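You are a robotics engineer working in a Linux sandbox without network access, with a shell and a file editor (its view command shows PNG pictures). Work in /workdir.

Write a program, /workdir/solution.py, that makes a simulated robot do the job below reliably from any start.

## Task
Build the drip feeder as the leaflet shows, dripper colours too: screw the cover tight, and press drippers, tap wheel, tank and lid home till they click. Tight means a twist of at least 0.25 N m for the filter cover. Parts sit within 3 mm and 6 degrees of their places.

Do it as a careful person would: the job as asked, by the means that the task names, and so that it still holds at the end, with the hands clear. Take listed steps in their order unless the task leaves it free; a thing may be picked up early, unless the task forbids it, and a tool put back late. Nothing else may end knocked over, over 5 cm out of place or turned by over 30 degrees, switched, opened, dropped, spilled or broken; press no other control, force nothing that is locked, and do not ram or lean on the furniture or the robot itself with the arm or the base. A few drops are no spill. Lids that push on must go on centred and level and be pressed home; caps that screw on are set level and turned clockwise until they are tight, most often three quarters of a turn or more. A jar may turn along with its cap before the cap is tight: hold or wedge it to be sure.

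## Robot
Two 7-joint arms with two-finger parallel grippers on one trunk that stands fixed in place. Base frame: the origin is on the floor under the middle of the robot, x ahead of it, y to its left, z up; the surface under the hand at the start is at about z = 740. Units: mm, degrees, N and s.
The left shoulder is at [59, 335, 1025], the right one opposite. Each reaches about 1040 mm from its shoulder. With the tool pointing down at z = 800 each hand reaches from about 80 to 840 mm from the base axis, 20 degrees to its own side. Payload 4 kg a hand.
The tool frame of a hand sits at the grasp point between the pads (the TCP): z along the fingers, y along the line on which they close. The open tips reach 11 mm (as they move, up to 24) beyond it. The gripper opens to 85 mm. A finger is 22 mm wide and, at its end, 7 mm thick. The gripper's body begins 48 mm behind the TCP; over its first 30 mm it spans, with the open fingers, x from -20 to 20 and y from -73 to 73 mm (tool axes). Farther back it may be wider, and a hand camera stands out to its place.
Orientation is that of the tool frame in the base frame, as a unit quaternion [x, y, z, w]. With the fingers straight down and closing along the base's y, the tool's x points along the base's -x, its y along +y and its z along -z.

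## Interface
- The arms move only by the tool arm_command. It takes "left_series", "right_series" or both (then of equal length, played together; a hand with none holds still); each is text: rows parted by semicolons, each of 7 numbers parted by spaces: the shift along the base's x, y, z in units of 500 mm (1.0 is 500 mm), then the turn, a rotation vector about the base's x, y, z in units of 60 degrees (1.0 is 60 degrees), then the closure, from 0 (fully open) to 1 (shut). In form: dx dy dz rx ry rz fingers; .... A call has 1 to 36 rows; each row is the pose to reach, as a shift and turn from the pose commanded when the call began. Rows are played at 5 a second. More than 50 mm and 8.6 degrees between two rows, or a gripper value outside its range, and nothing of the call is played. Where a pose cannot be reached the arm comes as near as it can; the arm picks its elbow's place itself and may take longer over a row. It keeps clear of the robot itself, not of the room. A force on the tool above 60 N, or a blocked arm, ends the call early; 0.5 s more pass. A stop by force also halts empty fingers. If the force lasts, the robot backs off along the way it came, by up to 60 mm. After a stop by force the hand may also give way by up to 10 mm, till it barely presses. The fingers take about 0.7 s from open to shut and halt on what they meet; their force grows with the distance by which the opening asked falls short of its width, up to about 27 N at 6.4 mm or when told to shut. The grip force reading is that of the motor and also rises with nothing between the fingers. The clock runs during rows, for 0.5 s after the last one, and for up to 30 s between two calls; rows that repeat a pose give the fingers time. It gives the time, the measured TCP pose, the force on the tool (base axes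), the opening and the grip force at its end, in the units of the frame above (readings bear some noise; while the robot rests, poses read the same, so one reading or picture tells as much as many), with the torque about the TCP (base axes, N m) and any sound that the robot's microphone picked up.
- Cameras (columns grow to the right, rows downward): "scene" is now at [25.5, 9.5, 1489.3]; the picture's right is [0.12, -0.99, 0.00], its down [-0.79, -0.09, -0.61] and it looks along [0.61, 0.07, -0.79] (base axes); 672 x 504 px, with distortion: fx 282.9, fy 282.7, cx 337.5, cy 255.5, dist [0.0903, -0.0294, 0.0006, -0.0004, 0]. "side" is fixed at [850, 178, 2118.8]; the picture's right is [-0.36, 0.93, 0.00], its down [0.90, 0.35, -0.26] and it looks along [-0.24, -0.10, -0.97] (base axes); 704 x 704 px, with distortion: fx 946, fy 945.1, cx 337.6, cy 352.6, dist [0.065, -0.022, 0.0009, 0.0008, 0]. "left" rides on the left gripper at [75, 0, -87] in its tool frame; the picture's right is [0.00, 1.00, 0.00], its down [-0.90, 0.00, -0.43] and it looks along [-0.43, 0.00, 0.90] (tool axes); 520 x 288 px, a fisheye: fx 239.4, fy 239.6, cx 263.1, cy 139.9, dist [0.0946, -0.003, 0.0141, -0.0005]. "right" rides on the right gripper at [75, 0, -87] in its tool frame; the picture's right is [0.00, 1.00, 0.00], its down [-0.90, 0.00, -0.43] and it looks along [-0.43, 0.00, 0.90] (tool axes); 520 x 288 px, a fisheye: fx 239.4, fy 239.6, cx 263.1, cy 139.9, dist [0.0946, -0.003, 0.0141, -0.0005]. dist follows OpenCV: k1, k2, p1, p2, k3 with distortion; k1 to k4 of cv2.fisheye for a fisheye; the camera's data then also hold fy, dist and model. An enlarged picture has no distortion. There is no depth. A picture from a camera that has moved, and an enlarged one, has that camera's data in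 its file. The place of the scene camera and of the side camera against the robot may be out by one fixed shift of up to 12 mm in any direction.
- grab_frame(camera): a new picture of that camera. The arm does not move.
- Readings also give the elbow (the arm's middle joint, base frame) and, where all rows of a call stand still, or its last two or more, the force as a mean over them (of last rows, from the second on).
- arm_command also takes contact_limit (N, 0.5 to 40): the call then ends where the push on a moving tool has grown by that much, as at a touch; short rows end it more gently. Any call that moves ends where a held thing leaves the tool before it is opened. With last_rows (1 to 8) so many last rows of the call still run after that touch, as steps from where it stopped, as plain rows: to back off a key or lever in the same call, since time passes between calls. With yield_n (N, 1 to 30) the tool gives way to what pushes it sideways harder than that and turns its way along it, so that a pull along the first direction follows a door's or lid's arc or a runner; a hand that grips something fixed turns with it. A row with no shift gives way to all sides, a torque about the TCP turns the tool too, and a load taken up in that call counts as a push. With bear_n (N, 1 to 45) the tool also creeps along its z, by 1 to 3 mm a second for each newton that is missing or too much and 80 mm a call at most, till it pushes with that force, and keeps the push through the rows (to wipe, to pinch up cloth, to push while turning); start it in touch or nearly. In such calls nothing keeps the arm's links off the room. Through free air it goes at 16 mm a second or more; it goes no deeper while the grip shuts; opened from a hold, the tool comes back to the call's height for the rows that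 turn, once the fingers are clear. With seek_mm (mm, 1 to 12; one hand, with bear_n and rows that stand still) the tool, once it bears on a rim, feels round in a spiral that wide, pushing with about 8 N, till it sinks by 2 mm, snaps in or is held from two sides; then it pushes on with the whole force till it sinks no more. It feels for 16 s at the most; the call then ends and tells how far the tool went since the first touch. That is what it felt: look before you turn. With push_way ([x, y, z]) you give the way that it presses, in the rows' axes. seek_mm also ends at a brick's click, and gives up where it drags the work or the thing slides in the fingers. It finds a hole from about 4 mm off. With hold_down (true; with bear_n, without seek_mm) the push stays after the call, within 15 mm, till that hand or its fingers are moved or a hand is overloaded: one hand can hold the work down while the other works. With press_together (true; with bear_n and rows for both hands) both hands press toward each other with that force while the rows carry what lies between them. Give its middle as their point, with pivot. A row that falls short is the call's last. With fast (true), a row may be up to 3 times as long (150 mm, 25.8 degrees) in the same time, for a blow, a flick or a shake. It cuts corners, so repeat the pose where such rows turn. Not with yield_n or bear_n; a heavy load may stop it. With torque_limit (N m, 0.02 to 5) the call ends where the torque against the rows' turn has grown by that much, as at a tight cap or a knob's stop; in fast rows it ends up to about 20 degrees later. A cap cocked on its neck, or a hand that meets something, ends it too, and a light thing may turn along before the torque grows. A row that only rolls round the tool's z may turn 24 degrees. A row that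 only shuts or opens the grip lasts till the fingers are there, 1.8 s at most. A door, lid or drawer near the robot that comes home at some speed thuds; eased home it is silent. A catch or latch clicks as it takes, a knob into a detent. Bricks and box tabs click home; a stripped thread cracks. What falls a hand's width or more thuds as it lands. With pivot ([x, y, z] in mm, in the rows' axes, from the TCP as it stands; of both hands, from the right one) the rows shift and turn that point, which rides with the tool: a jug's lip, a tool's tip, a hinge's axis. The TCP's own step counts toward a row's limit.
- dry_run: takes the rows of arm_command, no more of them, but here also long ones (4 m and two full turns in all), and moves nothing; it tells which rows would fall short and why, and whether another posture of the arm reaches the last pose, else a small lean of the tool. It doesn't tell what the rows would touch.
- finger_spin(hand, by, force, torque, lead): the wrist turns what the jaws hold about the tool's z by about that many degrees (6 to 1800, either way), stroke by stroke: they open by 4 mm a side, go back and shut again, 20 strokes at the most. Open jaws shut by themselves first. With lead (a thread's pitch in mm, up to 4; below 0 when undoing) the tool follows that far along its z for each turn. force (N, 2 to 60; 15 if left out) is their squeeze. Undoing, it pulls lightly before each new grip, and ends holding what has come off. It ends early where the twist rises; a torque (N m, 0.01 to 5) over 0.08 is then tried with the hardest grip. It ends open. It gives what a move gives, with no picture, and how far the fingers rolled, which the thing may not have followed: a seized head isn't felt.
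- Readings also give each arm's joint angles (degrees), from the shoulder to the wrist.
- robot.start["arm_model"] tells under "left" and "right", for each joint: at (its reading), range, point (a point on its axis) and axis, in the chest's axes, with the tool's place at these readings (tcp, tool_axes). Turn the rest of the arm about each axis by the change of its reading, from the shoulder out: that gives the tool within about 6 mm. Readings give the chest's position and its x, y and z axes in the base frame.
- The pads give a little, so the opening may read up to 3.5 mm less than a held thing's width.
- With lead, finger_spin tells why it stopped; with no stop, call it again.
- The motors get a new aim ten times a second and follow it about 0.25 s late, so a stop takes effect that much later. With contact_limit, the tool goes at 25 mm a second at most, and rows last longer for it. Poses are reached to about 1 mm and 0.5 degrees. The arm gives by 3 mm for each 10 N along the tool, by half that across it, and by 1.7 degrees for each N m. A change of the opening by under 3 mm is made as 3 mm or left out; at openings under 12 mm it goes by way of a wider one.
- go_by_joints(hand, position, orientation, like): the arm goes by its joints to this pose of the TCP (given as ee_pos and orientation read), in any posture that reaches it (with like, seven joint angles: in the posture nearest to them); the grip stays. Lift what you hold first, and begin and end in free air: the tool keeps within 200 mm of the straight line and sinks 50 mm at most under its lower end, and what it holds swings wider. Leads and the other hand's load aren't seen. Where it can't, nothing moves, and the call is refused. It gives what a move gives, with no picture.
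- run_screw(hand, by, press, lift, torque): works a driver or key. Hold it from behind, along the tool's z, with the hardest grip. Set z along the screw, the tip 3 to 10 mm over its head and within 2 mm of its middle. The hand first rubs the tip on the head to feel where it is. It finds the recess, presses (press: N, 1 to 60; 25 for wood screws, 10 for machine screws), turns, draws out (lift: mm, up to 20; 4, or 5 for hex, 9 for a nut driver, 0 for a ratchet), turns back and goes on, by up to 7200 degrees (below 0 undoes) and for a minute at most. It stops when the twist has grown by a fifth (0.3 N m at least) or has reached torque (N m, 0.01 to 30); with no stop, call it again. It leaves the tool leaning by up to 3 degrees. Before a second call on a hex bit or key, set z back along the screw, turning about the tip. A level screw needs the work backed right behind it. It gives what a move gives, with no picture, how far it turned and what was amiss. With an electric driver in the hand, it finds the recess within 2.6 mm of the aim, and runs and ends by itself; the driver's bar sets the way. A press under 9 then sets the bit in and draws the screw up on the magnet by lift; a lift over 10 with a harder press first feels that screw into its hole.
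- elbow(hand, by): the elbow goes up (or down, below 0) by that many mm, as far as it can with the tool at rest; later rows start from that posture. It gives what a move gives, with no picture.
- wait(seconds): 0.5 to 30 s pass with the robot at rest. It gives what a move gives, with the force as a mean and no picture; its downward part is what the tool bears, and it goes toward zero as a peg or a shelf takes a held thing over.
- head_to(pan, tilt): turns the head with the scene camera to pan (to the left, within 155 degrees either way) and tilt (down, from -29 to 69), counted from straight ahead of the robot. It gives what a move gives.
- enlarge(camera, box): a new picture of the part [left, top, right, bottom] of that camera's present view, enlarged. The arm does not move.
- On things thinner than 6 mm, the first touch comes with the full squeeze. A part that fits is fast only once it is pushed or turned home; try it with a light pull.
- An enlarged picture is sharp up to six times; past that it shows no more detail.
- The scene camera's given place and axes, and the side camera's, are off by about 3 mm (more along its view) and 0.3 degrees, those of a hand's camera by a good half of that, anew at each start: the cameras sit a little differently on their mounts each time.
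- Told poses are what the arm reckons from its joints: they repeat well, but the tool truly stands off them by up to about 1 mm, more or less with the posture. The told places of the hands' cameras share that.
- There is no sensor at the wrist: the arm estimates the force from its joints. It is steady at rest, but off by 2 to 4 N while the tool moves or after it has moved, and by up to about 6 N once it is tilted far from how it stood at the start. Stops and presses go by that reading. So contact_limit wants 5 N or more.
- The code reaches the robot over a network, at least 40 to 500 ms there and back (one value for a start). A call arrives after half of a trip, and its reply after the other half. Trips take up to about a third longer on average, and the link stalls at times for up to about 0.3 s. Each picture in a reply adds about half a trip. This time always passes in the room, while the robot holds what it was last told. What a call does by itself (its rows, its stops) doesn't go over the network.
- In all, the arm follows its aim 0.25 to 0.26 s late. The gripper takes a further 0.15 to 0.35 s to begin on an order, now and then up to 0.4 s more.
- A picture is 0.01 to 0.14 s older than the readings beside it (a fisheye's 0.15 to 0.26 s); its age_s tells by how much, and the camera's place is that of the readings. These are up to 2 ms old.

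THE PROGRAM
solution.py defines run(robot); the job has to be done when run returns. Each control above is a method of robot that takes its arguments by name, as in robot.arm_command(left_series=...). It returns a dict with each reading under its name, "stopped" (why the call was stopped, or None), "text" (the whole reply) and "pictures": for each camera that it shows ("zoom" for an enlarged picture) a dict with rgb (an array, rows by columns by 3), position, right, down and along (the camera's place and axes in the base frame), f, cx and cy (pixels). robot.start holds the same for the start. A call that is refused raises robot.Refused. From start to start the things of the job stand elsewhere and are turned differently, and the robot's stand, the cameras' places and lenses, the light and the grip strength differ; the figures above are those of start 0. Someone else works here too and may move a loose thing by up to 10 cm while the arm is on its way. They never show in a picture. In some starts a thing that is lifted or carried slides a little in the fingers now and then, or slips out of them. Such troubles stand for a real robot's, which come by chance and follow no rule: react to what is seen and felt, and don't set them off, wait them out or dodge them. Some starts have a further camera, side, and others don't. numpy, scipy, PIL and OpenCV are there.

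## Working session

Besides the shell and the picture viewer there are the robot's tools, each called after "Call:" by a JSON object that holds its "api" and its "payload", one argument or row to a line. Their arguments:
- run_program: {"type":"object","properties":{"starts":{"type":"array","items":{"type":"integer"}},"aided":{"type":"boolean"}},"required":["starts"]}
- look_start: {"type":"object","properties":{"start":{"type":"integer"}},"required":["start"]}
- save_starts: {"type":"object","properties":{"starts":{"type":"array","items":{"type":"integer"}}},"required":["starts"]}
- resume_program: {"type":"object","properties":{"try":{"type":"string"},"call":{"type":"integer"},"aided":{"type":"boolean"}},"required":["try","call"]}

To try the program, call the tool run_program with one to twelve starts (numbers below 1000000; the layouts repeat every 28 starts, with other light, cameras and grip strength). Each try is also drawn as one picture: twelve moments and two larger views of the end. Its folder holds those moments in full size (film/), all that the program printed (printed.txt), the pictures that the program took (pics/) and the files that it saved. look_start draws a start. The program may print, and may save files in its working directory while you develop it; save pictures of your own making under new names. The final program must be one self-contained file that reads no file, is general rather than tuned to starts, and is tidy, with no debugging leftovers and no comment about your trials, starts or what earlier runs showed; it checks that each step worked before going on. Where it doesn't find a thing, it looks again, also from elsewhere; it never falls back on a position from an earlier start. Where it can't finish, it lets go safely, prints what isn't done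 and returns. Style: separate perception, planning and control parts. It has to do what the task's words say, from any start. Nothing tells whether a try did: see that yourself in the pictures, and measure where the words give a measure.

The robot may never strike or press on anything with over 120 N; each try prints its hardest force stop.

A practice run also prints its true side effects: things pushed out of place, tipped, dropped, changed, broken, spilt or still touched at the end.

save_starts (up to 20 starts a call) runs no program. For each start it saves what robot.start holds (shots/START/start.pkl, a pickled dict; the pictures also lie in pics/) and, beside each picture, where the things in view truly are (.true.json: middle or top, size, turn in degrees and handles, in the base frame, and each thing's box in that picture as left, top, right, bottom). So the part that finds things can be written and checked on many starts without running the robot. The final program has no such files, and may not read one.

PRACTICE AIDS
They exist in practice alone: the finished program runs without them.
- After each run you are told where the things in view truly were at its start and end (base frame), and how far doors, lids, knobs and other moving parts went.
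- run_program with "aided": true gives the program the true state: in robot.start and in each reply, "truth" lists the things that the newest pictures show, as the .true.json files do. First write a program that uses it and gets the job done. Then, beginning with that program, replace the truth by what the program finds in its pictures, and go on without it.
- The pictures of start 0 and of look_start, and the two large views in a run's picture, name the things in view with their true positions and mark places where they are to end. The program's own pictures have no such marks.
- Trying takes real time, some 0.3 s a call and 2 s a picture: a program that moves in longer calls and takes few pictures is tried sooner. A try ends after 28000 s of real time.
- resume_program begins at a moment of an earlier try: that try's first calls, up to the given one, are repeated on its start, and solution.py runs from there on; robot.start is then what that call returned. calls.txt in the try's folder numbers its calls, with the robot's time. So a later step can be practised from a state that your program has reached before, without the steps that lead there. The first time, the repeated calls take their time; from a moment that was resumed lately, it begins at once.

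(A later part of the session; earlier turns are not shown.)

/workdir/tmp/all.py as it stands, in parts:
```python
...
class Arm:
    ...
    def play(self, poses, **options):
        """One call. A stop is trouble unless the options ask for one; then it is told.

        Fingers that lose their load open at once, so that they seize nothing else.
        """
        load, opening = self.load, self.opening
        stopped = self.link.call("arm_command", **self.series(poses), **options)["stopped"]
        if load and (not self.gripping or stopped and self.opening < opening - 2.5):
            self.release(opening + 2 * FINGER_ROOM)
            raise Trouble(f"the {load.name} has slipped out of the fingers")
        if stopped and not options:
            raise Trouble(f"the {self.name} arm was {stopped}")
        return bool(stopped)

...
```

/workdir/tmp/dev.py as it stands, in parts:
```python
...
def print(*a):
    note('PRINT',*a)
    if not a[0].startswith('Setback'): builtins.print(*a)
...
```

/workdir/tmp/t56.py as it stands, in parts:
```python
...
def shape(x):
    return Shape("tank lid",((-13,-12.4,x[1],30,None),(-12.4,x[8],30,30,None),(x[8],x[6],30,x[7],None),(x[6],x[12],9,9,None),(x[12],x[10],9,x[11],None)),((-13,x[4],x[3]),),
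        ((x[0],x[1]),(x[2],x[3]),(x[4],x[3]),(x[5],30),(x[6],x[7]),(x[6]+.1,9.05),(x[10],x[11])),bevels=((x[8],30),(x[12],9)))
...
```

Call:
{"api": "run_program", "payload": {
  "starts": [224,225,226,227,236,237,238,239,248,249,250,251]
}}

```text
start 224: the program ran to its end; ended at 1177 s after 451 calls; force stops 0; side effects: none; picture: runs/029_start224/film.png
truly, at the start (base frame, mm): filter screen middle [505.0, 245.0, 776.0], turned -90.0 degrees; orange seal middle [663.0, 154.0, 756.0], turned -94.0 degrees; filter cover middle [551.0, 433.0, 764.0], turned -61.0 degrees; feed tank middle [756.0, 373.0, 767.0], turned 77.0 degrees; tank lid middle [671.0, 247.0, 763.0], turned 83.0 degrees; tap wheel middle [706.0, -240.0, 757.0], turned -21.0 degrees; red dripper middle [599.0, -170.0, 760.0], turned 17.0 degrees; green dripper middle [519.0, -332.0, 750.0], turned 75.0 degrees; blue dripper middle [536.0, -204.0, 760.0], turned -28.0 degrees; red dripper middle [581.0, -297.0, 750.0], turned -133.0 degrees; blue dripper middle [521.0, -300.0, 750.0], turned -66.0 degrees; green dripper middle [445.0, -302.0, 750.0], turned -76.0 degrees; feeder base middle [557.0, 60.0, 780.0], turned -90.0 degrees; straining cloth middle [570.0, -451.0, 760.0], its own corners [[536.0, -395.0, 741.0], [521.0, -495.0, 741.0], [592.0, -530.0, 741.0], [628.0, -355.0, 741.0]], 29% lying open; plywood board middle [590.0, 60.0, 755.0], turned -90.0 degrees
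truly, at the end (base frame, mm): filter screen middle [593.0, 105.0, 792.0], turned -99.0 degrees; orange seal middle [592.0, 106.0, 819.0], turned -114.0 degrees; filter cover middle [593.0, 105.0, 820.0], turned -124.0 degrees; feed tank middle [593.0, 105.0, 890.0], turned 59.0 degrees; tank lid middle [593.0, 105.0, 954.0], turned 82.0 degrees; tap wheel middle [593.0, 0.0, 797.0], turned -3.0 degrees; red dripper middle [519.0, 160.0, 794.0], turned 165.0 degrees; green dripper middle [519.0, 120.0, 794.0], turned 180.0 degrees; blue dripper middle [519.0, 0.0, 794.0], turned 138.0 degrees; red dripper middle [519.0, 40.0, 794.0], turned 173.0 degrees; blue dripper middle [519.0, 80.0, 794.0], turned 175.0 degrees; green dripper middle [519.0, -40.0, 794.0], turned -160.0 degrees; straining cloth middle [570.0, -451.0, 760.0], its own corners [[536.0, -395.0, 741.0], [521.0, -495.0, 741.0], [592.0, -530.0, 741.0], [628.0, -355.0, 741.0]], 29% lying open
Setback: the filter cover is not where it was.
The drip feeder is built.

start 225: the program ran to its end; ended at 875 s after 388 calls; force stops 0; side effects: none; picture: runs/029_start225/film.png
truly, at the start (base frame, mm): filter screen middle [493.0, 378.0, 766.0], turned -133.0 degrees; orange seal middle [627.0, 195.0, 756.0], turned 130.0 degrees; filter cover middle [536.0, 308.0, 774.0], turned 14.0 degrees; feed tank middle [658.0, 409.0, 767.0], turned 176.0 degrees; tank lid middle [682.0, -118.0, 763.0], turned -177.0 degrees; tap wheel middle [615.0, -255.0, 757.0], turned 41.0 degrees; red dripper middle [444.0, -54.0, 750.0], turned -125.0 degrees; green dripper middle [546.0, -145.0, 760.0], turned 84.0 degrees; blue dripper middle [445.0, -117.0, 751.0], turned 114.0 degrees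; red dripper middle [567.0, -354.0, 750.0], turned -16.0 degrees; blue dripper middle [503.0, -352.0, 750.0], turned -141.0 degrees; green dripper middle [486.0, -388.0, 750.0], turned 4.0 degrees; feeder base middle [557.0, 10.0, 780.0], turned -90.0 degrees; plywood board middle [590.0, 10.0, 755.0], turned -90.0 degrees
truly, at the end (base frame, mm): filter screen middle [593.0, 55.0, 792.0], turned -163.0 degrees; orange seal middle [594.0, 54.0, 819.0], turned 111.0 degrees; filter cover middle [592.0, 55.0, 820.0], turned -31.0 degrees; feed tank middle [592.0, 55.0, 890.0], turned 102.0 degrees; tank lid middle [592.0, 55.0, 954.0], turned -177.0 degrees; tap wheel middle [592.0, -50.0, 797.0], turned 41.0 degrees; red dripper middle [518.0, 110.0, 794.0], turned -149.0 degrees; green dripper middle [518.0, -90.0, 794.0], turned 173.0 degrees; blue dripper middle [518.0, 30.0, 794.0], turned -155.0 degrees; red dripper middle [518.0, -10.0, 794.0], turned -26.0 degrees; blue dripper middle [518.0, -50.0, 794.0], turned -94.0 degrees; green dripper middle [518.0, 70.0, 794.0], turned -179.0 degrees; straining cloth middle [570.0, -501.0, 760.0], its own corners [[536.0, -445.0, 741.0], [521.0, -545.0, 741.0], [592.0, -580.0, 741.0], [628.0, -405.0, 741.0]], 29% lying open
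The drip feeder is built.

start 226: the program ran to its end; ended at 1024 s after 422 calls; force stops 0; side effects: none; picture: runs/029_start226/film.png
truly, at the start (base frame, mm): filter screen middle [422.0, -71.0, 766.0], turned -159.0 degrees; orange seal middle [595.0, 159.0, 756.0], turned 41.0 degrees; filter cover middle [485.0, 315.0, 771.0], turned -108.0 degrees; feed tank middle [605.0, 327.0, 774.0], turned 84.0 degrees; tank lid middle [715.0, 76.0, 763.0], turned -79.0 degrees; tap wheel middle [617.0, -371.0, 757.0], turned 116.0 degrees; red dripper middle [453.0, -422.0, 750.0], turned -151.0 degrees; green dripper middle [537.0, -275.0, 760.0], turned -36.0 degrees; blue dripper middle [409.0, -174.0, 750.0], turned 117.0 degrees; red dripper middle [510.0, -197.0, 760.0], turned 133.0 degrees; blue dripper middle [440.0, -115.0, 750.0], turned 106.0 degrees; green dripper middle [568.0, -412.0, 750.0], turned -65.0 degrees; feeder base middle [557.0, -40.0, 780.0], turned -90.0 degrees; plywood board middle [590.0, -40.0, 755.0], turned -90.0 degrees; straining cloth middle [570.0, -551.0, 760.0], its own corners [[536.0, -495.0, 741.0], [521.0, -595.0, 741.0], [592.0, -630.0, 741.0], [628.0, -455.0, 741.0]], 29% lying open
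truly, at the end (base frame, mm): filter screen middle [593.0, 5.0, 792.0], turned -130.0 degrees; orange seal middle [593.0, 4.0, 819.0], turned 11.0 degrees; filter cover middle [593.0, 5.0, 820.0], turned -138.0 degrees; feed tank middle [593.0, 5.0, 890.0], turned 108.0 degrees; tank lid middle [593.0, 5.0, 954.0], turned -94.0 degrees; tap wheel middle [593.0, -100.0, 797.0], turned 116.0 degrees; red dripper middle [519.0, 60.0, 794.0], turned 170.0 degrees; green dripper middle [519.0, -140.0, 794.0], turned 15.0 degrees; blue dripper middle [519.0, -20.0, 794.0], turned 131.0 degrees; red dripper middle [519.0, -60.0, 794.0], turned -162.0 degrees; blue dripper middle [519.0, -100.0, 794.0], turned -71.0 degrees; green dripper middle [519.0, 20.0, 794.0], turned -174.0 degrees; straining cloth middle [570.0, -551.0, 760.0], its own corners [[536.0, -495.0, 741.0], [521.0, -595.0, 741.0], [592.0, -630.0, 741.0], [628.0, -455.0, 741.0]], 29% lying open
Setback: the red dripper has slipped out of the fingers.
The drip feeder is built.

start 227: the program ran to its end; ended at 1039 s after 436 calls; force stops 0; side effects: none; picture: runs/029_start227/film.png
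truly, at the start (base frame, mm): filter screen middle [505.0, 145.0, 776.0], turned -90.0 degrees; orange seal middle [613.0, 166.0, 756.0], turned -5.0 degrees; filter cover middle [506.0, 246.0, 774.0], turned -176.0 degrees; feed tank middle [564.0, 262.0, 777.0], turned 175.0 degrees; tank lid middle [702.0, 166.0, 763.0], turned -101.0 degrees; tap wheel middle [726.0, -345.0, 753.0], turned -158.0 degrees; red dripper middle [524.0, -403.0, 750.0], turned -99.0 degrees; green dripper middle [419.0, -93.0, 750.0], turned -60.0 degrees; blue dripper middle [420.0, -163.0, 750.0], turned -63.0 degrees; red dripper middle [537.0, -346.0, 760.0], turned -33.0 degrees; blue dripper middle [442.0, -416.0, 750.0], turned 53.0 degrees; green dripper middle [535.0, -237.0, 760.0], turned -38.0 degrees; feeder base middle [557.0, -40.0, 780.0], turned -90.0 degrees; plywood board middle [590.0, -40.0, 755.0], turned -90.0 degrees; straining cloth middle [570.0, -551.0, 760.0], its own corners [[536.0, -495.0, 741.0], [521.0, -595.0, 741.0], [592.0, -630.0, 741.0], [628.0, -455.0, 741.0]], 29% lying open; drip feeder leaflet middle [860.0, -40.0, 873.0], turned -90.0 degrees
truly, at the end (base frame, mm): filter screen middle [593.0, 6.0, 792.0], turned -90.0 degrees; orange seal middle [593.0, 7.0, 819.0], turned -5.0 degrees; filter cover middle [593.0, 5.0, 820.0], turned 118.0 degrees; feed tank middle [593.0, 5.0, 890.0], turned 171.0 degrees; tank lid middle [593.0, 5.0, 954.0], turned -101.0 degrees; tap wheel middle [593.0, -100.0, 797.0], turned -75.0 degrees; red dripper middle [519.0, 60.0, 794.0], turned 157.0 degrees; green dripper middle [519.0, 20.0, 794.0], turned 71.0 degrees; blue dripper middle [519.0, -100.0, 794.0], turned -49.0 degrees; red dripper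 middle [519.0, -60.0, 794.0], turned -165.0 degrees; blue dripper middle [519.0, -20.0, 794.0], turned 147.0 degrees; green dripper middle [519.0, -140.0, 794.0], turned -90.0 degrees; straining cloth middle [570.0, -551.0, 760.0], its own corners [[536.0, -495.0, 741.0], [521.0, -595.0, 741.0], [592.0, -630.0, 741.0], [628.0, -455.0, 741.0]], 29% lying open
Setback: the orange seal has slipped out of the fingers.
The drip feeder is built.

start 236: the program ran to its end; ended at 853 s after 418 calls; force stops 0; side effects: none; picture: runs/029_start236/film.png
truly, at the start (base frame, mm): filter screen middle [521.0, 41.0, 766.0], turned 84.0 degrees; orange seal middle [781.0, 50.0, 756.0], turned 139.0 degrees; filter cover middle [631.0, 378.0, 774.0], turned -177.0 degrees; feed tank middle [895.0, 309.0, 767.0], turned -84.0 degrees; tank lid middle [698.0, 252.0, 763.0], turned 67.0 degrees; tap wheel middle [726.0, -234.0, 757.0], turned -127.0 degrees; red dripper middle [515.0, -34.0, 750.0], turned 46.0 degrees; green dripper middle [539.0, -309.0, 750.0], turned 102.0 degrees; blue dripper middle [665.0, -130.0, 773.0], turned -90.0 degrees; red dripper middle [624.0, -103.0, 760.0], turned 13.0 degrees; blue dripper middle [639.0, -149.0, 760.0], turned -28.0 degrees; green dripper middle [663.0, -295.0, 751.0], turned -151.0 degrees; feeder base middle [657.0, 60.0, 780.0], turned -90.0 degrees
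truly, at the end (base frame, mm): filter screen middle [693.0, 105.0, 792.0], turned 143.0 degrees; orange seal middle [693.0, 105.0, 819.0], turned 128.0 degrees; filter cover middle [693.0, 105.0, 820.0], turned -173.0 degrees; feed tank middle [693.0, 105.0, 890.0], turned -27.0 degrees; tank lid middle [693.0, 105.0, 954.0], turned 37.0 degrees; tap wheel middle [693.0, 0.0, 797.0], turned -137.0 degrees; red dripper middle [619.0, 160.0, 794.0], turned 139.0 degrees; green dripper middle [619.0, 120.0, 794.0], turned 149.0 degrees; blue dripper middle [619.0, 80.0, 794.0], turned -60.0 degrees; red dripper middle [619.0, 40.0, 794.0], turned -165.0 degrees; blue dripper middle [619.0, 0.0, 794.0], turned -124.0 degrees; green dripper middle [619.0, -40.0, 794.0], turned -118.0 degrees; straining cloth middle [670.0, -451.0, 760.0], its own corners [[636.0, -395.0, 741.0], [621.0, -495.0, 741.0], [692.0, -530.0, 741.0], [728.0, -355.0, 741.0]], 29% lying open
The drip feeder is built.

start 237: the program ran to its end; ended at 864 s after 388 calls; force stops 0; side effects: none; picture: runs/029_start237/film.png
truly, at the start (base frame, mm): filter screen middle [505.0, 195.0, 776.0], turned -90.0 degrees; orange seal middle [676.0, 78.0, 756.0], turned 156.0 degrees; filter cover middle [498.0, 282.0, 774.0], turned 172.0 degrees; feed tank middle [651.0, 349.0, 777.0], turned -112.0 degrees; tank lid middle [697.0, 210.0, 763.0], turned 55.0 degrees; tap wheel middle [620.0, -255.0, 757.0], turned 52.0 degrees; red dripper middle [537.0, -321.0, 760.0], turned 82.0 degrees; green dripper middle [536.0, -238.0, 760.0], turned 10.0 degrees; blue dripper middle [539.0, -284.0, 760.0], turned -8.0 degrees; red dripper middle [513.0, -363.0, 750.0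], turned -16.0 degrees; blue dripper middle [415.0, -130.0, 750.0], turned -101.0 degrees; green dripper middle [580.0, -358.0, 750.0], turned -141.0 degrees; feeder base middle [557.0, 10.0, 780.0], turned -90.0 degrees; plywood board middle [590.0, 10.0, 755.0], turned -90.0 degrees; drip feeder leaflet middle [863.0, 3.0, 873.0], turned -90.0 degrees
truly, at the end (base frame, mm): filter screen middle [593.0, 56.0, 792.0], turned -110.0 degrees; orange seal middle [594.0, 55.0, 819.0], turned 156.0 degrees; filter cover middle [592.0, 55.0, 820.0], turned -175.0 degrees; feed tank middle [592.0, 55.0, 890.0], turned 58.0 degrees; tank lid middle [592.0, 55.0, 954.0], turned 35.0 degrees; tap wheel middle [592.0, -50.0, 797.0], turned 51.0 degrees; red dripper middle [518.0, -10.0, 794.0], turned 135.0 degrees; green dripper middle [518.0, -90.0, 794.0], turned -47.0 degrees; blue dripper middle [518.0, -50.0, 794.0], turned 25.0 degrees; red dripper middle [518.0, 110.0, 794.0], turned -170.0 degrees; blue dripper middle [518.0, 30.0, 794.0], turned -139.0 degrees; green dripper middle [518.0, 70.0, 794.0], turned 166.0 degrees; straining cloth middle [570.0, -501.0, 760.0], its own corners [[536.0, -445.0, 741.0], [521.0, -545.0, 741.0], [592.0, -580.0, 741.0], [628.0, -405.0, 741.0]], 29% lying open
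The drip feeder is built.

start 238: the program ran to its end; ended at 889 s after 341 calls; force stops 0; side effects: none; picture: runs/029_start238/film.png
truly, at the start (base frame, mm): filter screen middle [613.0, 227.0, 776.0], turned 149.0 degrees; orange seal middle [781.0, 41.0, 749.0], turned 97.0 degrees; filter cover middle [503.0, 343.0, 770.0], turned 86.0 degrees; feed tank middle [852.0, 270.0, 767.0], turned 171.0 degrees; tank lid middle [741.0, 142.0, 763.0], turned -145.0 degrees; tap wheel middle [687.0, -293.0, 757.0], turned -85.0 degrees; red dripper middle [470.0, -34.0, 750.0], turned 157.0 degrees; green dripper middle [463.0, -81.0, 750.0], turned 174.0 degrees; blue dripper middle [581.0, -171.0, 760.0], turned -19.0 degrees; red dripper middle [546.0, -351.0, 750.0], turned 156.0 degrees; blue dripper middle [604.0, -341.0, 751.0], turned -74.0 degrees; green dripper middle [584.0, -250.0, 760.0], turned -31.0 degrees; feeder base middle [607.0, 10.0, 780.0], turned -90.0 degrees; plywood board middle [640.0, 10.0, 755.0], turned -90.0 degrees
truly, at the end (base frame, mm): filter screen middle [613.0, 227.0, 776.0], turned 149.0 degrees; orange seal middle [781.0, 41.0, 749.0], turned 97.0 degrees; filter cover middle [503.0, 343.0, 770.0], turned 86.0 degrees; feed tank middle [852.0, 270.0, 767.0], turned 171.0 degrees; tank lid middle [741.0, 142.0, 763.0], turned -145.0 degrees; tap wheel middle [608.0, -95.0, 767.0], turned -63.0 degrees; red dripper middle [568.0, 110.0, 794.0], turned 35.0 degrees; green dripper middle [568.0, 70.0, 794.0], turned 149.0 degrees; blue dripper middle [568.0, -50.0, 794.0], turned -164.0 degrees; red dripper middle [568.0, -10.0, 794.0], turned 137.0 degrees; blue dripper middle [568.0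, 30.0, 794.0], turned 177.0 degrees; green dripper middle [568.0, -90.0, 794.0], turned 45.0 degrees; straining cloth middle [620.0, -501.0, 760.0], its own corners [[586.0, -445.0, 741.0], [571.0, -545.0, 741.0], [642.0, -580.0, 741.0], [678.0, -405.0, 741.0]], 29% lying open
Setback: the green dripper has slipped out of the fingers.
Setback: the tap wheel has slipped out of the fingers.
Setback: the tap wheel is not found, or not within reach.
Setback: the tap wheel is not found, or not within reach.
Setback: the tap wheel is not found, or not within reach.
Setback: the tap wheel is not found, or not within reach.
Setback: the tap wheel is not found, or not within reach.
Setback: the tap wheel is not found, or not within reach.
Not done: tap wheel, filter screen, orange seal, filter cover, feed tank, tank lid.

start 239: the program ran to its end; ended at 895 s after 407 calls; force stops 0; side effects: none; picture: runs/029_start239/film.png
truly, at the start (base frame, mm): filter screen middle [552.0, 235.0, 776.0], turned 82.0 degrees; orange seal middle [580.0, 95.0, 756.0], turned -90.0 degrees; filter cover middle [432.0, 204.0, 769.0], turned -88.0 degrees; feed tank middle [797.0, 222.0, 767.0], turned -37.0 degrees; tank lid middle [675.0, 85.0, 763.0], turned -90.0 degrees; tap wheel middle [728.0, -342.0, 752.0], turned -56.0 degrees; red dripper middle [535.0, -306.0, 760.0], turned 7.0 degrees; green dripper middle [408.0, -194.0, 750.0], turned -100.0 degrees; blue dripper middle [568.0, -460.0, 750.0], turned -45.0 degrees; red dripper middle [413.0, -152.0, 750.0], turned -83.0 degrees; blue dripper middle [497.0, -480.0, 750.0], turned -140.0 degrees; green dripper middle [572.0, -252.0, 760.0], turned 93.0 degrees; feeder base middle [557.0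, -90.0, 780.0], turned -90.0 degrees; plywood board middle [590.0, -90.0, 755.0], turned -90.0 degrees; straining cloth middle [570.0, -601.0, 760.0], its own corners [[536.0, -545.0, 741.0], [521.0, -645.0, 741.0], [592.0, -680.0, 741.0], [628.0, -505.0, 741.0]], 29% lying open; drip feeder leaflet middle [852.0, -54.0, 873.0], turned -92.0 degrees
truly, at the end (base frame, mm): filter screen middle [593.0, -45.0, 792.0], turned 22.0 degrees; orange seal middle [593.0, -44.0, 819.0], turned -88.0 degrees; filter cover middle [593.0, -45.0, 820.0], turned -125.0 degrees; feed tank middle [593.0, -45.0, 890.0], turned -97.0 degrees; tank lid middle [593.0, -45.0, 954.0], turned -90.0 degrees; tap wheel middle [593.0, -150.0, 797.0], turned -44.0 degrees; red dripper middle [519.0, -110.0, 794.0], turned 135.0 degrees; green dripper middle [519.0, -30.0, 794.0], turned -129.0 degrees; blue dripper middle [519.0, -150.0, 794.0], turned -5.0 degrees; red dripper middle [519.0, 10.0, 794.0], turned -80.0 degrees; blue dripper middle [519.0, -70.0, 794.0], turned 45.0 degrees; green dripper middle [519.0, -190.0, 794.0], turned 32.0 degrees; straining cloth middle [570.0, -601.0, 760.0], its own corners [[536.0, -545.0, 741.0], [521.0, -645.0, 741.0], [592.0, -680.0, 741.0], [628.0, -505.0, 741.0]], 29% lying open
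The drip feeder is built.

start 248: the program ran to its end; ended at 845 s after 410 calls; force stops 0; side effects: none; picture: runs/029_start248/film.png
truly, at the start (base frame, mm): filter screen middle [641.0, 245.0, 776.0], turned -129.0 degrees; orange seal middle [798.0, 66.0, 756.0], turned -165.0 degrees; filter cover middle [566.0, 270.0, 774.0], turned 31.0 degrees; feed tank middle [752.0, 458.0, 767.0], turned -93.0 degrees; tank lid middle [798.0, -26.0, 763.0], turned 148.0 degrees; tap wheel middle [816.0, -277.0, 757.0], turned 128.0 degrees; red dripper middle [696.0, -331.0, 760.0], turned -22.0 degrees; green dripper middle [540.0, -142.0, 750.0], turned 65.0 degrees; blue dripper middle [626.0, -207.0, 760.0], turned 0.0 degrees; red dripper middle [670.0, -409.0, 750.0], turned -140.0 degrees; blue dripper middle [634.0, -325.0, 760.0], turned 20.0 degrees; green dripper middle [615.0, -416.0, 750.0], turned -117.0 degrees; feeder base middle [657.0, -40.0, 780.0], turned -90.0 degrees
truly, at the end (base frame, mm): filter screen middle [692.0, 5.0, 792.0], turned -112.0 degrees; orange seal middle [693.0, 5.0, 819.0], turned 175.0 degrees; filter cover middle [693.0, 5.0, 820.0], turned 34.0 degrees; feed tank middle [693.0, 5.0, 890.0], turned 87.0 degrees; tank lid middle [693.0, 5.0, 954.0], turned 166.0 degrees; tap wheel middle [693.0, -100.0, 797.0], turned 131.0 degrees; red dripper middle [619.0, -60.0, 794.0], turned 85.0 degrees; green dripper middle [619.0, -140.0, 794.0], turned -170.0 degrees; blue dripper middle [619.0, -20.0, 794.0], turned -133.0 degrees; red dripper middle [619.0, 60.0, 794.0], turned 159.0 degrees; blue dripper middle [619.0, -100.0, 794.0], turned 165.0 degrees; green dripper middle [619.0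, 20.0, 794.0], turned 14.0 degrees; straining cloth middle [670.0, -551.0, 760.0], its own corners [[636.0, -495.0, 741.0], [621.0, -595.0, 741.0], [692.0, -630.0, 741.0], [728.0, -455.0, 741.0]], 29% lying open
Setback: the fingers missed the filter screen.
The drip feeder is built.

start 249: the program ran to its end; ended at 860 s after 391 calls; force stops 0; side effects: none; picture: runs/029_start249/film.png
truly, at the start (base frame, mm): filter screen middle [467.0, 285.0, 776.0], turned 90.0 degrees; orange seal middle [731.0, -17.0, 750.0], turned 168.0 degrees; filter cover middle [541.0, 337.0, 764.0], turned -75.0 degrees; feed tank middle [738.0, 292.0, 774.0], turned -46.0 degrees; tank lid middle [693.0, 59.0, 763.0], turned 93.0 degrees; tap wheel middle [664.0, -321.0, 757.0], turned -62.0 degrees; red dripper middle [533.0, -427.0, 750.0], turned -152.0 degrees; green dripper middle [540.0, -228.0, 760.0], turned 3.0 degrees; blue dripper middle [398.0, -106.0, 750.0], turned 20.0 degrees; red dripper middle [429.0, -150.0, 750.0], turned -107.0 degrees; blue dripper middle [523.0, -365.0, 760.0], turned 139.0 degrees; green dripper middle [581.0, -402.0, 750.0], turned -31.0 degrees; feeder base middle [557.0, -40.0, 780.0], turned -90.0 degrees; plywood board middle [590.0, -40.0, 755.0], turned -90.0 degrees
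truly, at the end (base frame, mm): filter screen middle [592.0, 6.0, 792.0], turned 110.0 degrees; orange seal middle [593.0, 6.0, 819.0], turned 87.0 degrees; filter cover middle [592.0, 6.0, 820.0], turned -131.0 degrees; feed tank middle [592.0, 6.0, 890.0], turned -111.0 degrees; tank lid middle [592.0, 6.0, 954.0], turned 63.0 degrees; tap wheel middle [592.0, -99.0, 797.0], turned -54.0 degrees; red dripper middle [517.0, 61.0, 794.0], turned 169.0 degrees; green dripper middle [518.0, -139.0, 794.0], turned 118.0 degrees; blue dripper middle [518.0, -19.0, 794.0], turned 26.0 degrees; red dripper middle [518.0, -59.0, 794.0], turned -148.0 degrees; blue dripper middle [518.0, -99.0, 794.0], turned -85.0 degrees; green dripper middle [518.0, 21.0, 794.0], turned 57.0 degrees; straining cloth middle [570.0, -551.0, 760.0], its own corners [[536.0, -495.0, 741.0], [521.0, -595.0, 741.0], [592.0, -630.0, 741.0], [628.0, -455.0, 741.0]], 29% lying open
The drip feeder is built.

start 250: the program ran to its end; ended at 884 s after 422 calls; force stops 0; side effects: none; picture: runs/029_start250/film.png
truly, at the start (base frame, mm): filter screen middle [524.0, 318.0, 766.0], turned -16.0 degrees; orange seal middle [692.0, 54.0, 756.0], turned -163.0 degrees; filter cover middle [565.0, 231.0, 774.0], turned -2.0 degrees; feed tank middle [651.0, 359.0, 767.0], turned 7.0 degrees; tank lid middle [705.0, 145.0, 763.0], turned -90.0 degrees; tap wheel middle [666.0, -339.0, 757.0], turned 140.0 degrees; red dripper middle [527.0, -197.0, 760.0], turned 96.0 degrees; green dripper middle [424.0, -85.0, 750.0], turned 175.0 degrees; blue dripper middle [457.0, -414.0, 750.0], turned 1.0 degrees; red dripper middle [533.0, -317.0, 760.0], turned 139.0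 degrees; blue dripper middle [526.0, -408.0, 750.0], turned 9.0 degrees; green dripper middle [539.0, -240.0, 760.0], turned -15.0 degrees; feeder base middle [557.0, -40.0, 780.0], turned -90.0 degrees; plywood board middle [590.0, -40.0, 755.0], turned -90.0 degrees; straining cloth middle [570.0, -551.0, 760.0], its own corners [[536.0, -495.0, 741.0], [521.0, -595.0, 741.0], [592.0, -630.0, 741.0], [628.0, -455.0, 741.0]], 29% lying open
truly, at the end (base frame, mm): filter screen middle [593.0, 6.0, 792.0], turned -6.0 degrees; orange seal middle [594.0, 6.0, 819.0], turned -163.0 degrees; filter cover middle [593.0, 5.0, 820.0], turned -17.0 degrees; feed tank middle [593.0, 5.0, 890.0], turned -61.0 degrees; tank lid middle [593.0, 5.0, 954.0], turned -100.0 degrees; tap wheel middle [593.0, -100.0, 797.0], turned -169.0 degrees; red dripper middle [519.0, 60.0, 794.0], turned 65.0 degrees; green dripper middle [519.0, 20.0, 794.0], turned -155.0 degrees; blue dripper middle [519.0, -100.0, 794.0], turned 159.0 degrees; red dripper middle [519.0, -60.0, 794.0], turned -87.0 degrees; blue dripper middle [519.0, -20.0, 794.0], turned 167.0 degrees; green dripper middle [519.0, -140.0, 794.0], turned 64.0 degrees; straining cloth middle [570.0, -551.0, 760.0], its own corners [[536.0, -495.0, 741.0], [521.0, -595.0, 741.0], [592.0, -630.0, 741.0], [628.0, -455.0, 741.0]], 29% lying open
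The drip feeder is built.

start 251: the program ran to its end; ended at 865 s after 405 calls; force stops 0; side effects: none; picture: runs/029_start251/film.png
truly, at the start (base frame, mm): filter screen middle [529.0, 390.0, 754.0], turned 1.0 degrees; orange seal middle [691.0, -1.0, 756.0], turned -136.0 degrees; filter cover middle [431.0, 313.0, 769.0], turned 113.0 degrees; feed tank middle [655.0, 515.0, 767.0], turned -96.0 degrees; tank lid middle [688.0, 177.0, 763.0], turned -59.0 degrees; tap wheel middle [666.0, -304.0, 757.0], turned 164.0 degrees; red dripper middle [469.0, -367.0, 750.0], turned -67.0 degrees; green dripper middle [438.0, -88.0, 750.0], turned 98.0 degrees; blue dripper middle [495.0, -155.0, 760.0], turned 107.0 degrees; red dripper middle [583.0, -344.0, 750.0], turned 147.0 degrees; blue dripper middle [505.0, -289.0, 773.0], turned 136.0 degrees; green dripper middle [548.0, -355.0, 750.0], turned 9.0 degrees; feeder base middle [557.0, 10.0, 780.0], turned -90.0 degrees; plywood board middle [590.0, 10.0, 755.0], turned -90.0 degrees
truly, at the end (base frame, mm): filter screen middle [592.0, 56.0, 792.0], turned 36.0 degrees; orange seal middle [592.0, 56.0, 819.0], turned -177.0 degrees; filter cover middle [592.0, 56.0, 820.0], turned 152.0 degrees; feed tank middle [592.0, 56.0, 890.0], turned 77.0 degrees; tank lid middle [592.0, 56.0, 954.0], turned -79.0 degrees; tap wheel middle [593.0, -49.0, 797.0], turned -175.0 degrees; red dripper middle [518.0, 110.0, 794.0], turned -68.0 degrees; green dripper middle [519.0, -90.0, 794.0], turned -57.0 degrees; blue dripper middle [519.0, -50.0, 794.0], turned 63.0 degrees; red dripper middle [518.0, -10.0, 794.0], turned 170.0 degrees; blue dripper middle [518.0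, 30.0, 794.0], turned 156.0 degrees; green dripper middle [518.0, 70.0, 794.0], turned 167.0 degrees; straining cloth middle [570.0, -501.0, 760.0], its own corners [[536.0, -445.0, 741.0], [521.0, -545.0, 741.0], [592.0, -580.0, 741.0], [628.0, -405.0, 741.0]], 29% lying open
Setback: the green dripper is not where it was.
The drip feeder is built.
```

View /workdir/runs/029_start238/film.png

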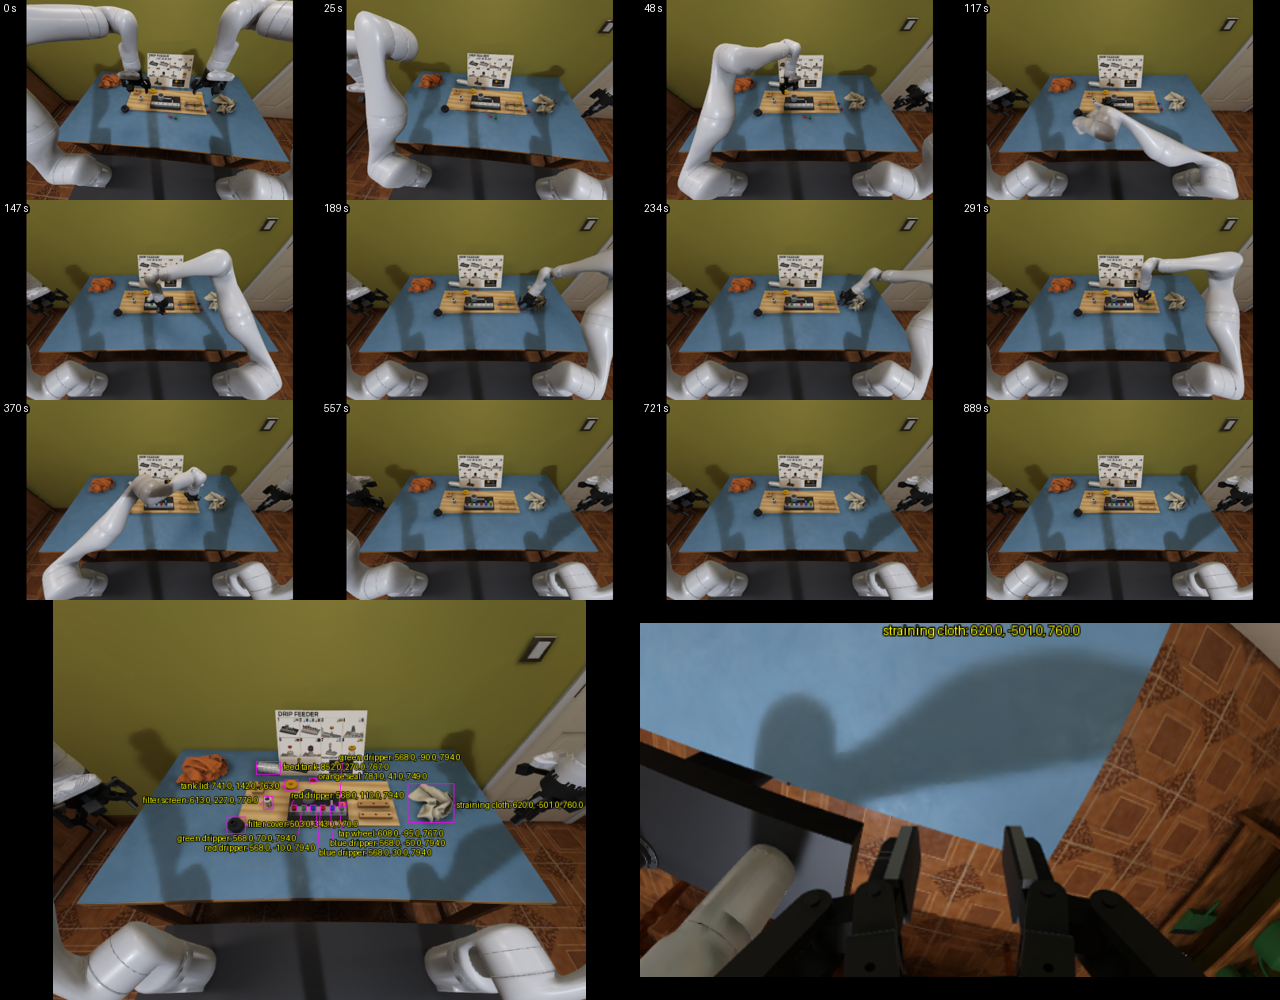

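```bash
cd /workdir && awk '{print $1"@"$2, $4}' runs/029_start238/calls.txt | awk '{ if ($2==p) {n++} else { if (p!="") printf "%s:%s×%d ", t, p, n; p=$2; n=1; t=$1 } } END {print p, n}' | sed 's/arm_command/A/g; s/dry_run/d/g; s/enlarge/e/g; s/×1 / /g' | grep -o "2[0-9][0-9]@.*" | cut -c1-1500; ls runs/029_start238/pics | tail -5;  ls runs/029_start238/pics | wc -l; ls runs/029_start238/film; grep -n "WHEEL" src/*.py | head -20
```

```text
200@424.3:A×5 205@431.7:d 206@436.8:A×4 210@442.8:e 211@446.5:d 212@450.6:A 213@450.9:d 214@456.3:A 215@456.5:d 216@459.9:A 217@460.1:e 218@462.9:A×5 223@470.5:d 224@475.5:A 225@475.7:e×3 228@480.4:A 229@480.6:e×3 232@483.2:A×7 239@498.8:d 240@502.1:A 241@502.3:e 242@505.7:A×5 247@513.1:d 248@516.9:A×2 250@519.2:d 251@524.1:A 252@524.4:e×16 268@586.2:d 269@591.5:A 270@591.8:d 271@593.7:A 272@594.0:e×4 276@620.9:d 277@624.4:A 278@624.7:e×8 286@654.0:d 287@657.3:A 288@657.5:e×4 292@685.0:d 293@688.5:A 294@688.7:e×8 302@720.6:d 303@723.9:A 304@724.1:e×4 308@752.6:d 309@756.1:A 310@756.3:e×8 318@787.8:d 319@791.1:A 320@791.3:e×4 324@818.3:d 325@821.8:A 326@822.0:e×8 334@852.0:d 335@855.3:A 336@855.5:e×4 340@885.2:d A 1
382_zoom.png
383_zoom.json
383_zoom.png
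384_zoom.json
384_zoom.png
280
00_0s.png
01_25s.png
02_48s.png
03_117s.png
04_147s.png
05_189s.png
06_234s.png
07_291s.png
08_370s.png
09_557s.png
10_721s.png
11_889s.png
src/b_models.py:124:WHEEL = Shape("tap wheel",
src/b_models.py:155:COLOURS = {WHEEL: "yellow", SCREEN: "grey", SEAL: "orange", COVER: "black", TANK: "grey", LID: "yellow"}
src/b_models.py:157:SEARCH_ORDER = (DRIPPER, LID, WHEEL, SEAL, COVER, TANK, SCREEN)   # the plainest to tell come first
src/b_models.py:173:    WHEEL: Fitting(((-3.2, 3.7, 0),), ((35, -60, 47),), 10, clicks=True),
```

```bash
cd /workdir && python3 - <<'E'
import cv2,numpy as np,glob,json
fs=sorted(glob.glob('runs/029_start238/pics/*_zoom.png'))[-4:]
ims=[cv2.imread(f) for f in fs]
print(fs,[i.shape for i in ims])
m=np.vstack([np.hstack(ims[:2]),np.hstack(ims[2:])])
m=np.clip((m/255.)**.75*255,0,255).astype(np.uint8)
cv2.imwrite('tmp/v238.png',cv2.resize(m,None,fx=1100/m.shape[1],fy=1100/m.shape[1],interpolation=cv2.INTER_AREA))
E
sed -n 118,134p src/b_models.py; sed -n 160,182p src/b_models.py; grep -n "^class Feeder" -A42 src/b_models.py;  grep -n "^class Gripper" -A62 src/b_models.py
```

```text
['runs/029_start238/pics/381_zoom.png', 'runs/029_start238/pics/382_zoom.png', 'runs/029_start238/pics/383_zoom.png', 'runs/029_start238/pics/384_zoom.png'] [(520, 520, 3), (520, 520, 3), (520, 520, 3), (520, 520, 3)]
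DRIPPER = Shape("dripper",
                ((-19.5, -18.3, 2.9, 4, "black"), (-18.3, -7.7, 4, 4, "black"), (-7.7, -7.1, 9.65, 10.25, None),
                 (-7.1, 7.2, 10.25, 10.25, None), (7.2, 7.8, 10.25, 9.65, None), (7.8, 13.8, 2.4, 2.4, None),
                 (13.8, 19.5, 3.25, 2, None)),
                (), ((-19.6, 2.85), (-7.7, 9.65), (7.8, 9.65), (13.8, 3.25), (19.4, 2)),
                bevels=((-7.1, 10.25), (7.2, 10.25)), peg=11.8)
WHEEL = Shape("tap wheel",
              ((-7, -3.2, 7.8, 8, None), (-3.2, 3.7, 16, 16, None), (3.7, 7, 12, 11.3, None)),
              ((-7, 3, 4.5),),
              ((-6.1, 4.5), (-7.4, 5.5), (-7.4, 7.4), (-3.2, 15.95), (3.7, 15.95), (6.8, 11.3)),
              bevels=((-6.7, 8),), rests=(0, 180), lobes=8)
SCREEN = Shape("filter screen",
               ((-26, -18, 15, 15, None), (-18, 18, 13.5, 13.5, None), (18, 26, 15, 15, None)),
               ((-26, 26, 11),), ((-25.9, 14.9), (-26, 11), (-18, 14.9), (18, 14.9), (25.9, 14.9), (26, 11)))
SEAL = Shape("orange seal",
             ((-6.5, -5, 8.9, 10.4, None), (-5, -1.4, 10.4, 10.4, None), (-1.4, 5.7, 16, 16, None),
              (5.7, 6.5, 16, 15.3, None)),
@dataclass(frozen=True)
class Fitting:
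    """Where a kind of part may be gripped and how it goes in."""
    bands: tuple           # (from, to, cost) of the stretches of its side that the pads may take
    places: tuple          # of its middle when it is home, in the feeder's frame
    entry: float           # how far above its place it would come to rest on its mate's rim
    clicks: bool = False   # it is pressed home till it clicks
    thread: float = 0.0    # how far it is screwed down
    soft: bool = False     # it has to be held lightly to stay round


FITTINGS = {   # in the leaflet's order
    DRIPPER: Fitting(((-7.7, 7.8, 0),), tuple((-40, 100 - 40 * i, 43.7) for i in range(6)), 11.8, clicks=True),
    WHEEL: Fitting(((-3.2, 3.7, 0),), ((35, -60, 47),), 10, clicks=True),
    SCREEN: Fitting(((18, 26, 0),), ((35, 45, 42),), 44),
    SEAL: Fitting(((-1.4, 6.5, 0),), ((35, 45, 69.4),), 5.1, soft=True),
    COVER: Fitting(((-10, 8, 0), (10, 24.5, 1)), ((35, 45, 70),), 14.5, thread=9.3),
    TANK: Fitting(((-25, 5, 0.3), (-5, 25, 0), (15, 45, 0.3)), ((35, 45, 141),), 13, clicks=True),
    LID: Fitting(((-1, 13, 0), (-13, -1, 1)), ((35, 45, 204),), 9.5, clicks=True),
}


@dataclass(eq=False)
330:class Feeder(Fixture):
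331-    """The feeder's base; z = 0 under the middle of its plate, the row of holes towards -x."""
332-    colour = "black"
333-    PLATE = ((-75, -130, 0), (75, 130, 8.3))
334-    MANIFOLD = ((-55, -120, 8), (-25, 120, 36))
335-    HOLES = [(-40, 100 - 40 * i, 36) for i in range(6)]
336-    RODS = (   # (from, to, radius, paint): two pipes, the tap's post, its spindle and the filter bowl
337-        ((35, -48, 18), (35, 19, 18), 6, "white"), ((-25, -60, 18), (23, -60, 18), 6, "white"),
338-        ((35, -60, 8), (35, -60, 40), 12, "black"), ((35, -60, 40), (35, -60, 50), 4, "hollow"),
339-        ((35, 45, 8), (35, 45, 60), 26.1, "hollow"))
340-    RIMS = (((35, -60, 40), 12), ((35, -60, 50), 3), ((35, 45, 60), 26.1), ((35, 45, 60), 21.9))
341-
342-    def solids(self):
343-        rods = [(*self.frame.to_world([start, end]), radius) for start, end, radius, _ in self.RODS]
344-        cylinders = [Cylinder((a + b) / 2, unit(b - a), norm(b - a) / 2, radius) for a, b, radius in rods]
345-        return [self.box(self.PLATE), *cylinders, self.box(self.MANIFOLD)]
346-
347-    def patches(self, eye):
348-        paints = "black", *(rod[3] for rod in self.RODS), "white"
349-        return [(solid.corners(), paint) for solid, paint in zip(self.solids(), paints)]
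350-
351-    def outline(self, eye):
352-        rounds = [(hole, 4.45) for hole in self.HOLES] + list(self.RIMS)
353-        curves = [circle(self.frame.to_world(centre), UP, radius, int(12 + radius)) for centre, radius in rounds]
354-        for start, end, radius, _ in self.RODS:
355-            curves += limbs(*self.frame.to_world([start, end]), (radius, radius), eye, 5)
356-        curves += self.box(self.PLATE).edges(12) + self.box(self.MANIFOLD).edges(8)
357-        return unhidden(*join(curves), eye, self.solids())
358-
359-
360-class Leaflet(Fixture):
361-    """The leaflet on its stand; the origin is the middle of the sheet's lower edge."""
362-    colour = "white"
363-    WIDTH, LENGTH, LEAN = 420.0, 297.0, 25.8
364-
365-    @property
366-    def sheet(self):
367-        """Frame of the sheet: z runs up it, y to its left, x into it."""
368-        return Frame(self.frame.p, self.frame.R @ turn(Y, self.LEAN))
369-
370-    def face(self):
371-        return self.sheet.to_world([(0, side * self.WIDTH / 2, up * self.LENGTH)
372-                                    for side, up in ((1, 0), (-1, 0), (-1, 1), (1, 1))])
418:class Gripper:
419-    """The gripper at a pose and an opening."""
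420-    tool: Frame
421-    opening: float
422-
423-    @property
424-    def centre(self):
425-        return self.tool.p
426-
427-    def moved(self, motion):
428-        return replace(self, tool=motion @ self.tool)
429-
430-    @staticmethod
431-    def tip(opening):
432-        """How far the finger tips reach beyond the TCP."""
433-        return np.sqrt(57.1 ** 2 - (opening / 2 - 5.4) ** 2) - 32.6
434-
435-    def solids(self):
436-        tip, inner = self.tip(self.opening), self.opening / 2
437-        finger = (((-11.5, inner - 0.5, tip - 39), (11.5, inner + 8.5, tip + 0.5)),
438-                  ((-14, inner + 5, tip - 60), (14, inner + 15, tip - 6)),
439-                  ((-20, inner - 2, -90), (20, inner + 40, tip - 39)))
440-        return [Box(Frame(self.tool.p, self.tool.R @ turn(UP, side)), *corners)
441-                for side in (0, 180) for corners in finger] + [Box(self.tool, (-22, -60, -110), (22, 60, -48))]
442-
443-    def outline(self, eye):
444-        """The edges of the pads that the hand's camera sees against the background."""
445-        tip, inner = self.tip(self.opening), self.opening / 2 + 0.27
446-        lines = (((-11, inner, tip - 26), (-11, inner, tip - 5)), ((-6, inner, tip), (6, inner, tip)),
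447-                 ((10.2, inner + 1.5, tip - 0.6), (10.2, inner + 6, tip - 0.6)))
448-        return join([segment(*self.tool.to_world(vec(1, side, 1) * ends), spacing)
449-                     for side in (-1, 1) for ends, spacing in zip(lines, (1, 1, 0.3))])
450-
451-    @classmethod
452-    def finger_spheres(cls, opening):
453-        """The fingers as (x, y, z, radius) in the tool frame."""
454-        tip, inner = cls.tip(opening), opening / 2
455-        pad = [(x, inner + y, tip - z, 2) for x in (-9, -4.5, 0, 4.5, 9) for y in (2, 5.3)
456-               for z in (2, 6.5, 12, 18, 26, 35) if abs(x) < 9 or z > 2]
457-        pad += [(x, inner + 3.7, tip - 3.7, 3.7) for x in (-7.3, 7.3)]
458-        back = [(x, inner + 10, tip - z, 4) for x in (-4, 4) for z in (10.5, 17, 24, 32)]
459-        knuckle = [(x, inner + y, tip - z, 8) for x in (-6, 6) for y, z in ((8, 46), (18, 48), (27, 48))]
460-        link = [(x, inner + 27 + share * (34 - inner), tip - 48 - share * 48, 11)
461-                for x in (-8, 8) for share in (0.35, 0.7, 1)]
462-        one = np.array(pad + back + knuckle + link, float)
463-        return np.vstack([one, one * vec(1, -1, 1, 1)])
464-
465-    @classmethod
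466-    def spheres(cls, opening):
467-        return np.vstack([cls.finger_spheres(opening), cls.body_spheres()])
468-
469-    @staticmethod
470-    def body_spheres():
471-        palm = [(0, y, z, 21) for y, z in ((-12, -68), (12, -68), (-25, -88), (25, -88))]
472-        wrist = [(0, 0, z, r) for z, r in ((-125, 43), (-155, 46), (-190, 50), (-230, 50), (-270, 52), (-310, 56))]
473-        box = [(-42, y, z, 17) for y in (-8, 8) for z in (-92, -116)]
474-        camera = [(82, y, -102, 23) for y in (-6, 6)] + [(62, y, -148, 29) for y in (-28, 0, 28)]
475-        return np.array(palm + wrist + box + camera, float)
476-
477-
478-def inset(corners, point):
479-    """How far a point lies inside an outline on the table."""
480-    return cv2.pointPolygonTest(corners.astype(np.float32), tuple(map(float, point[:2])), True)
```

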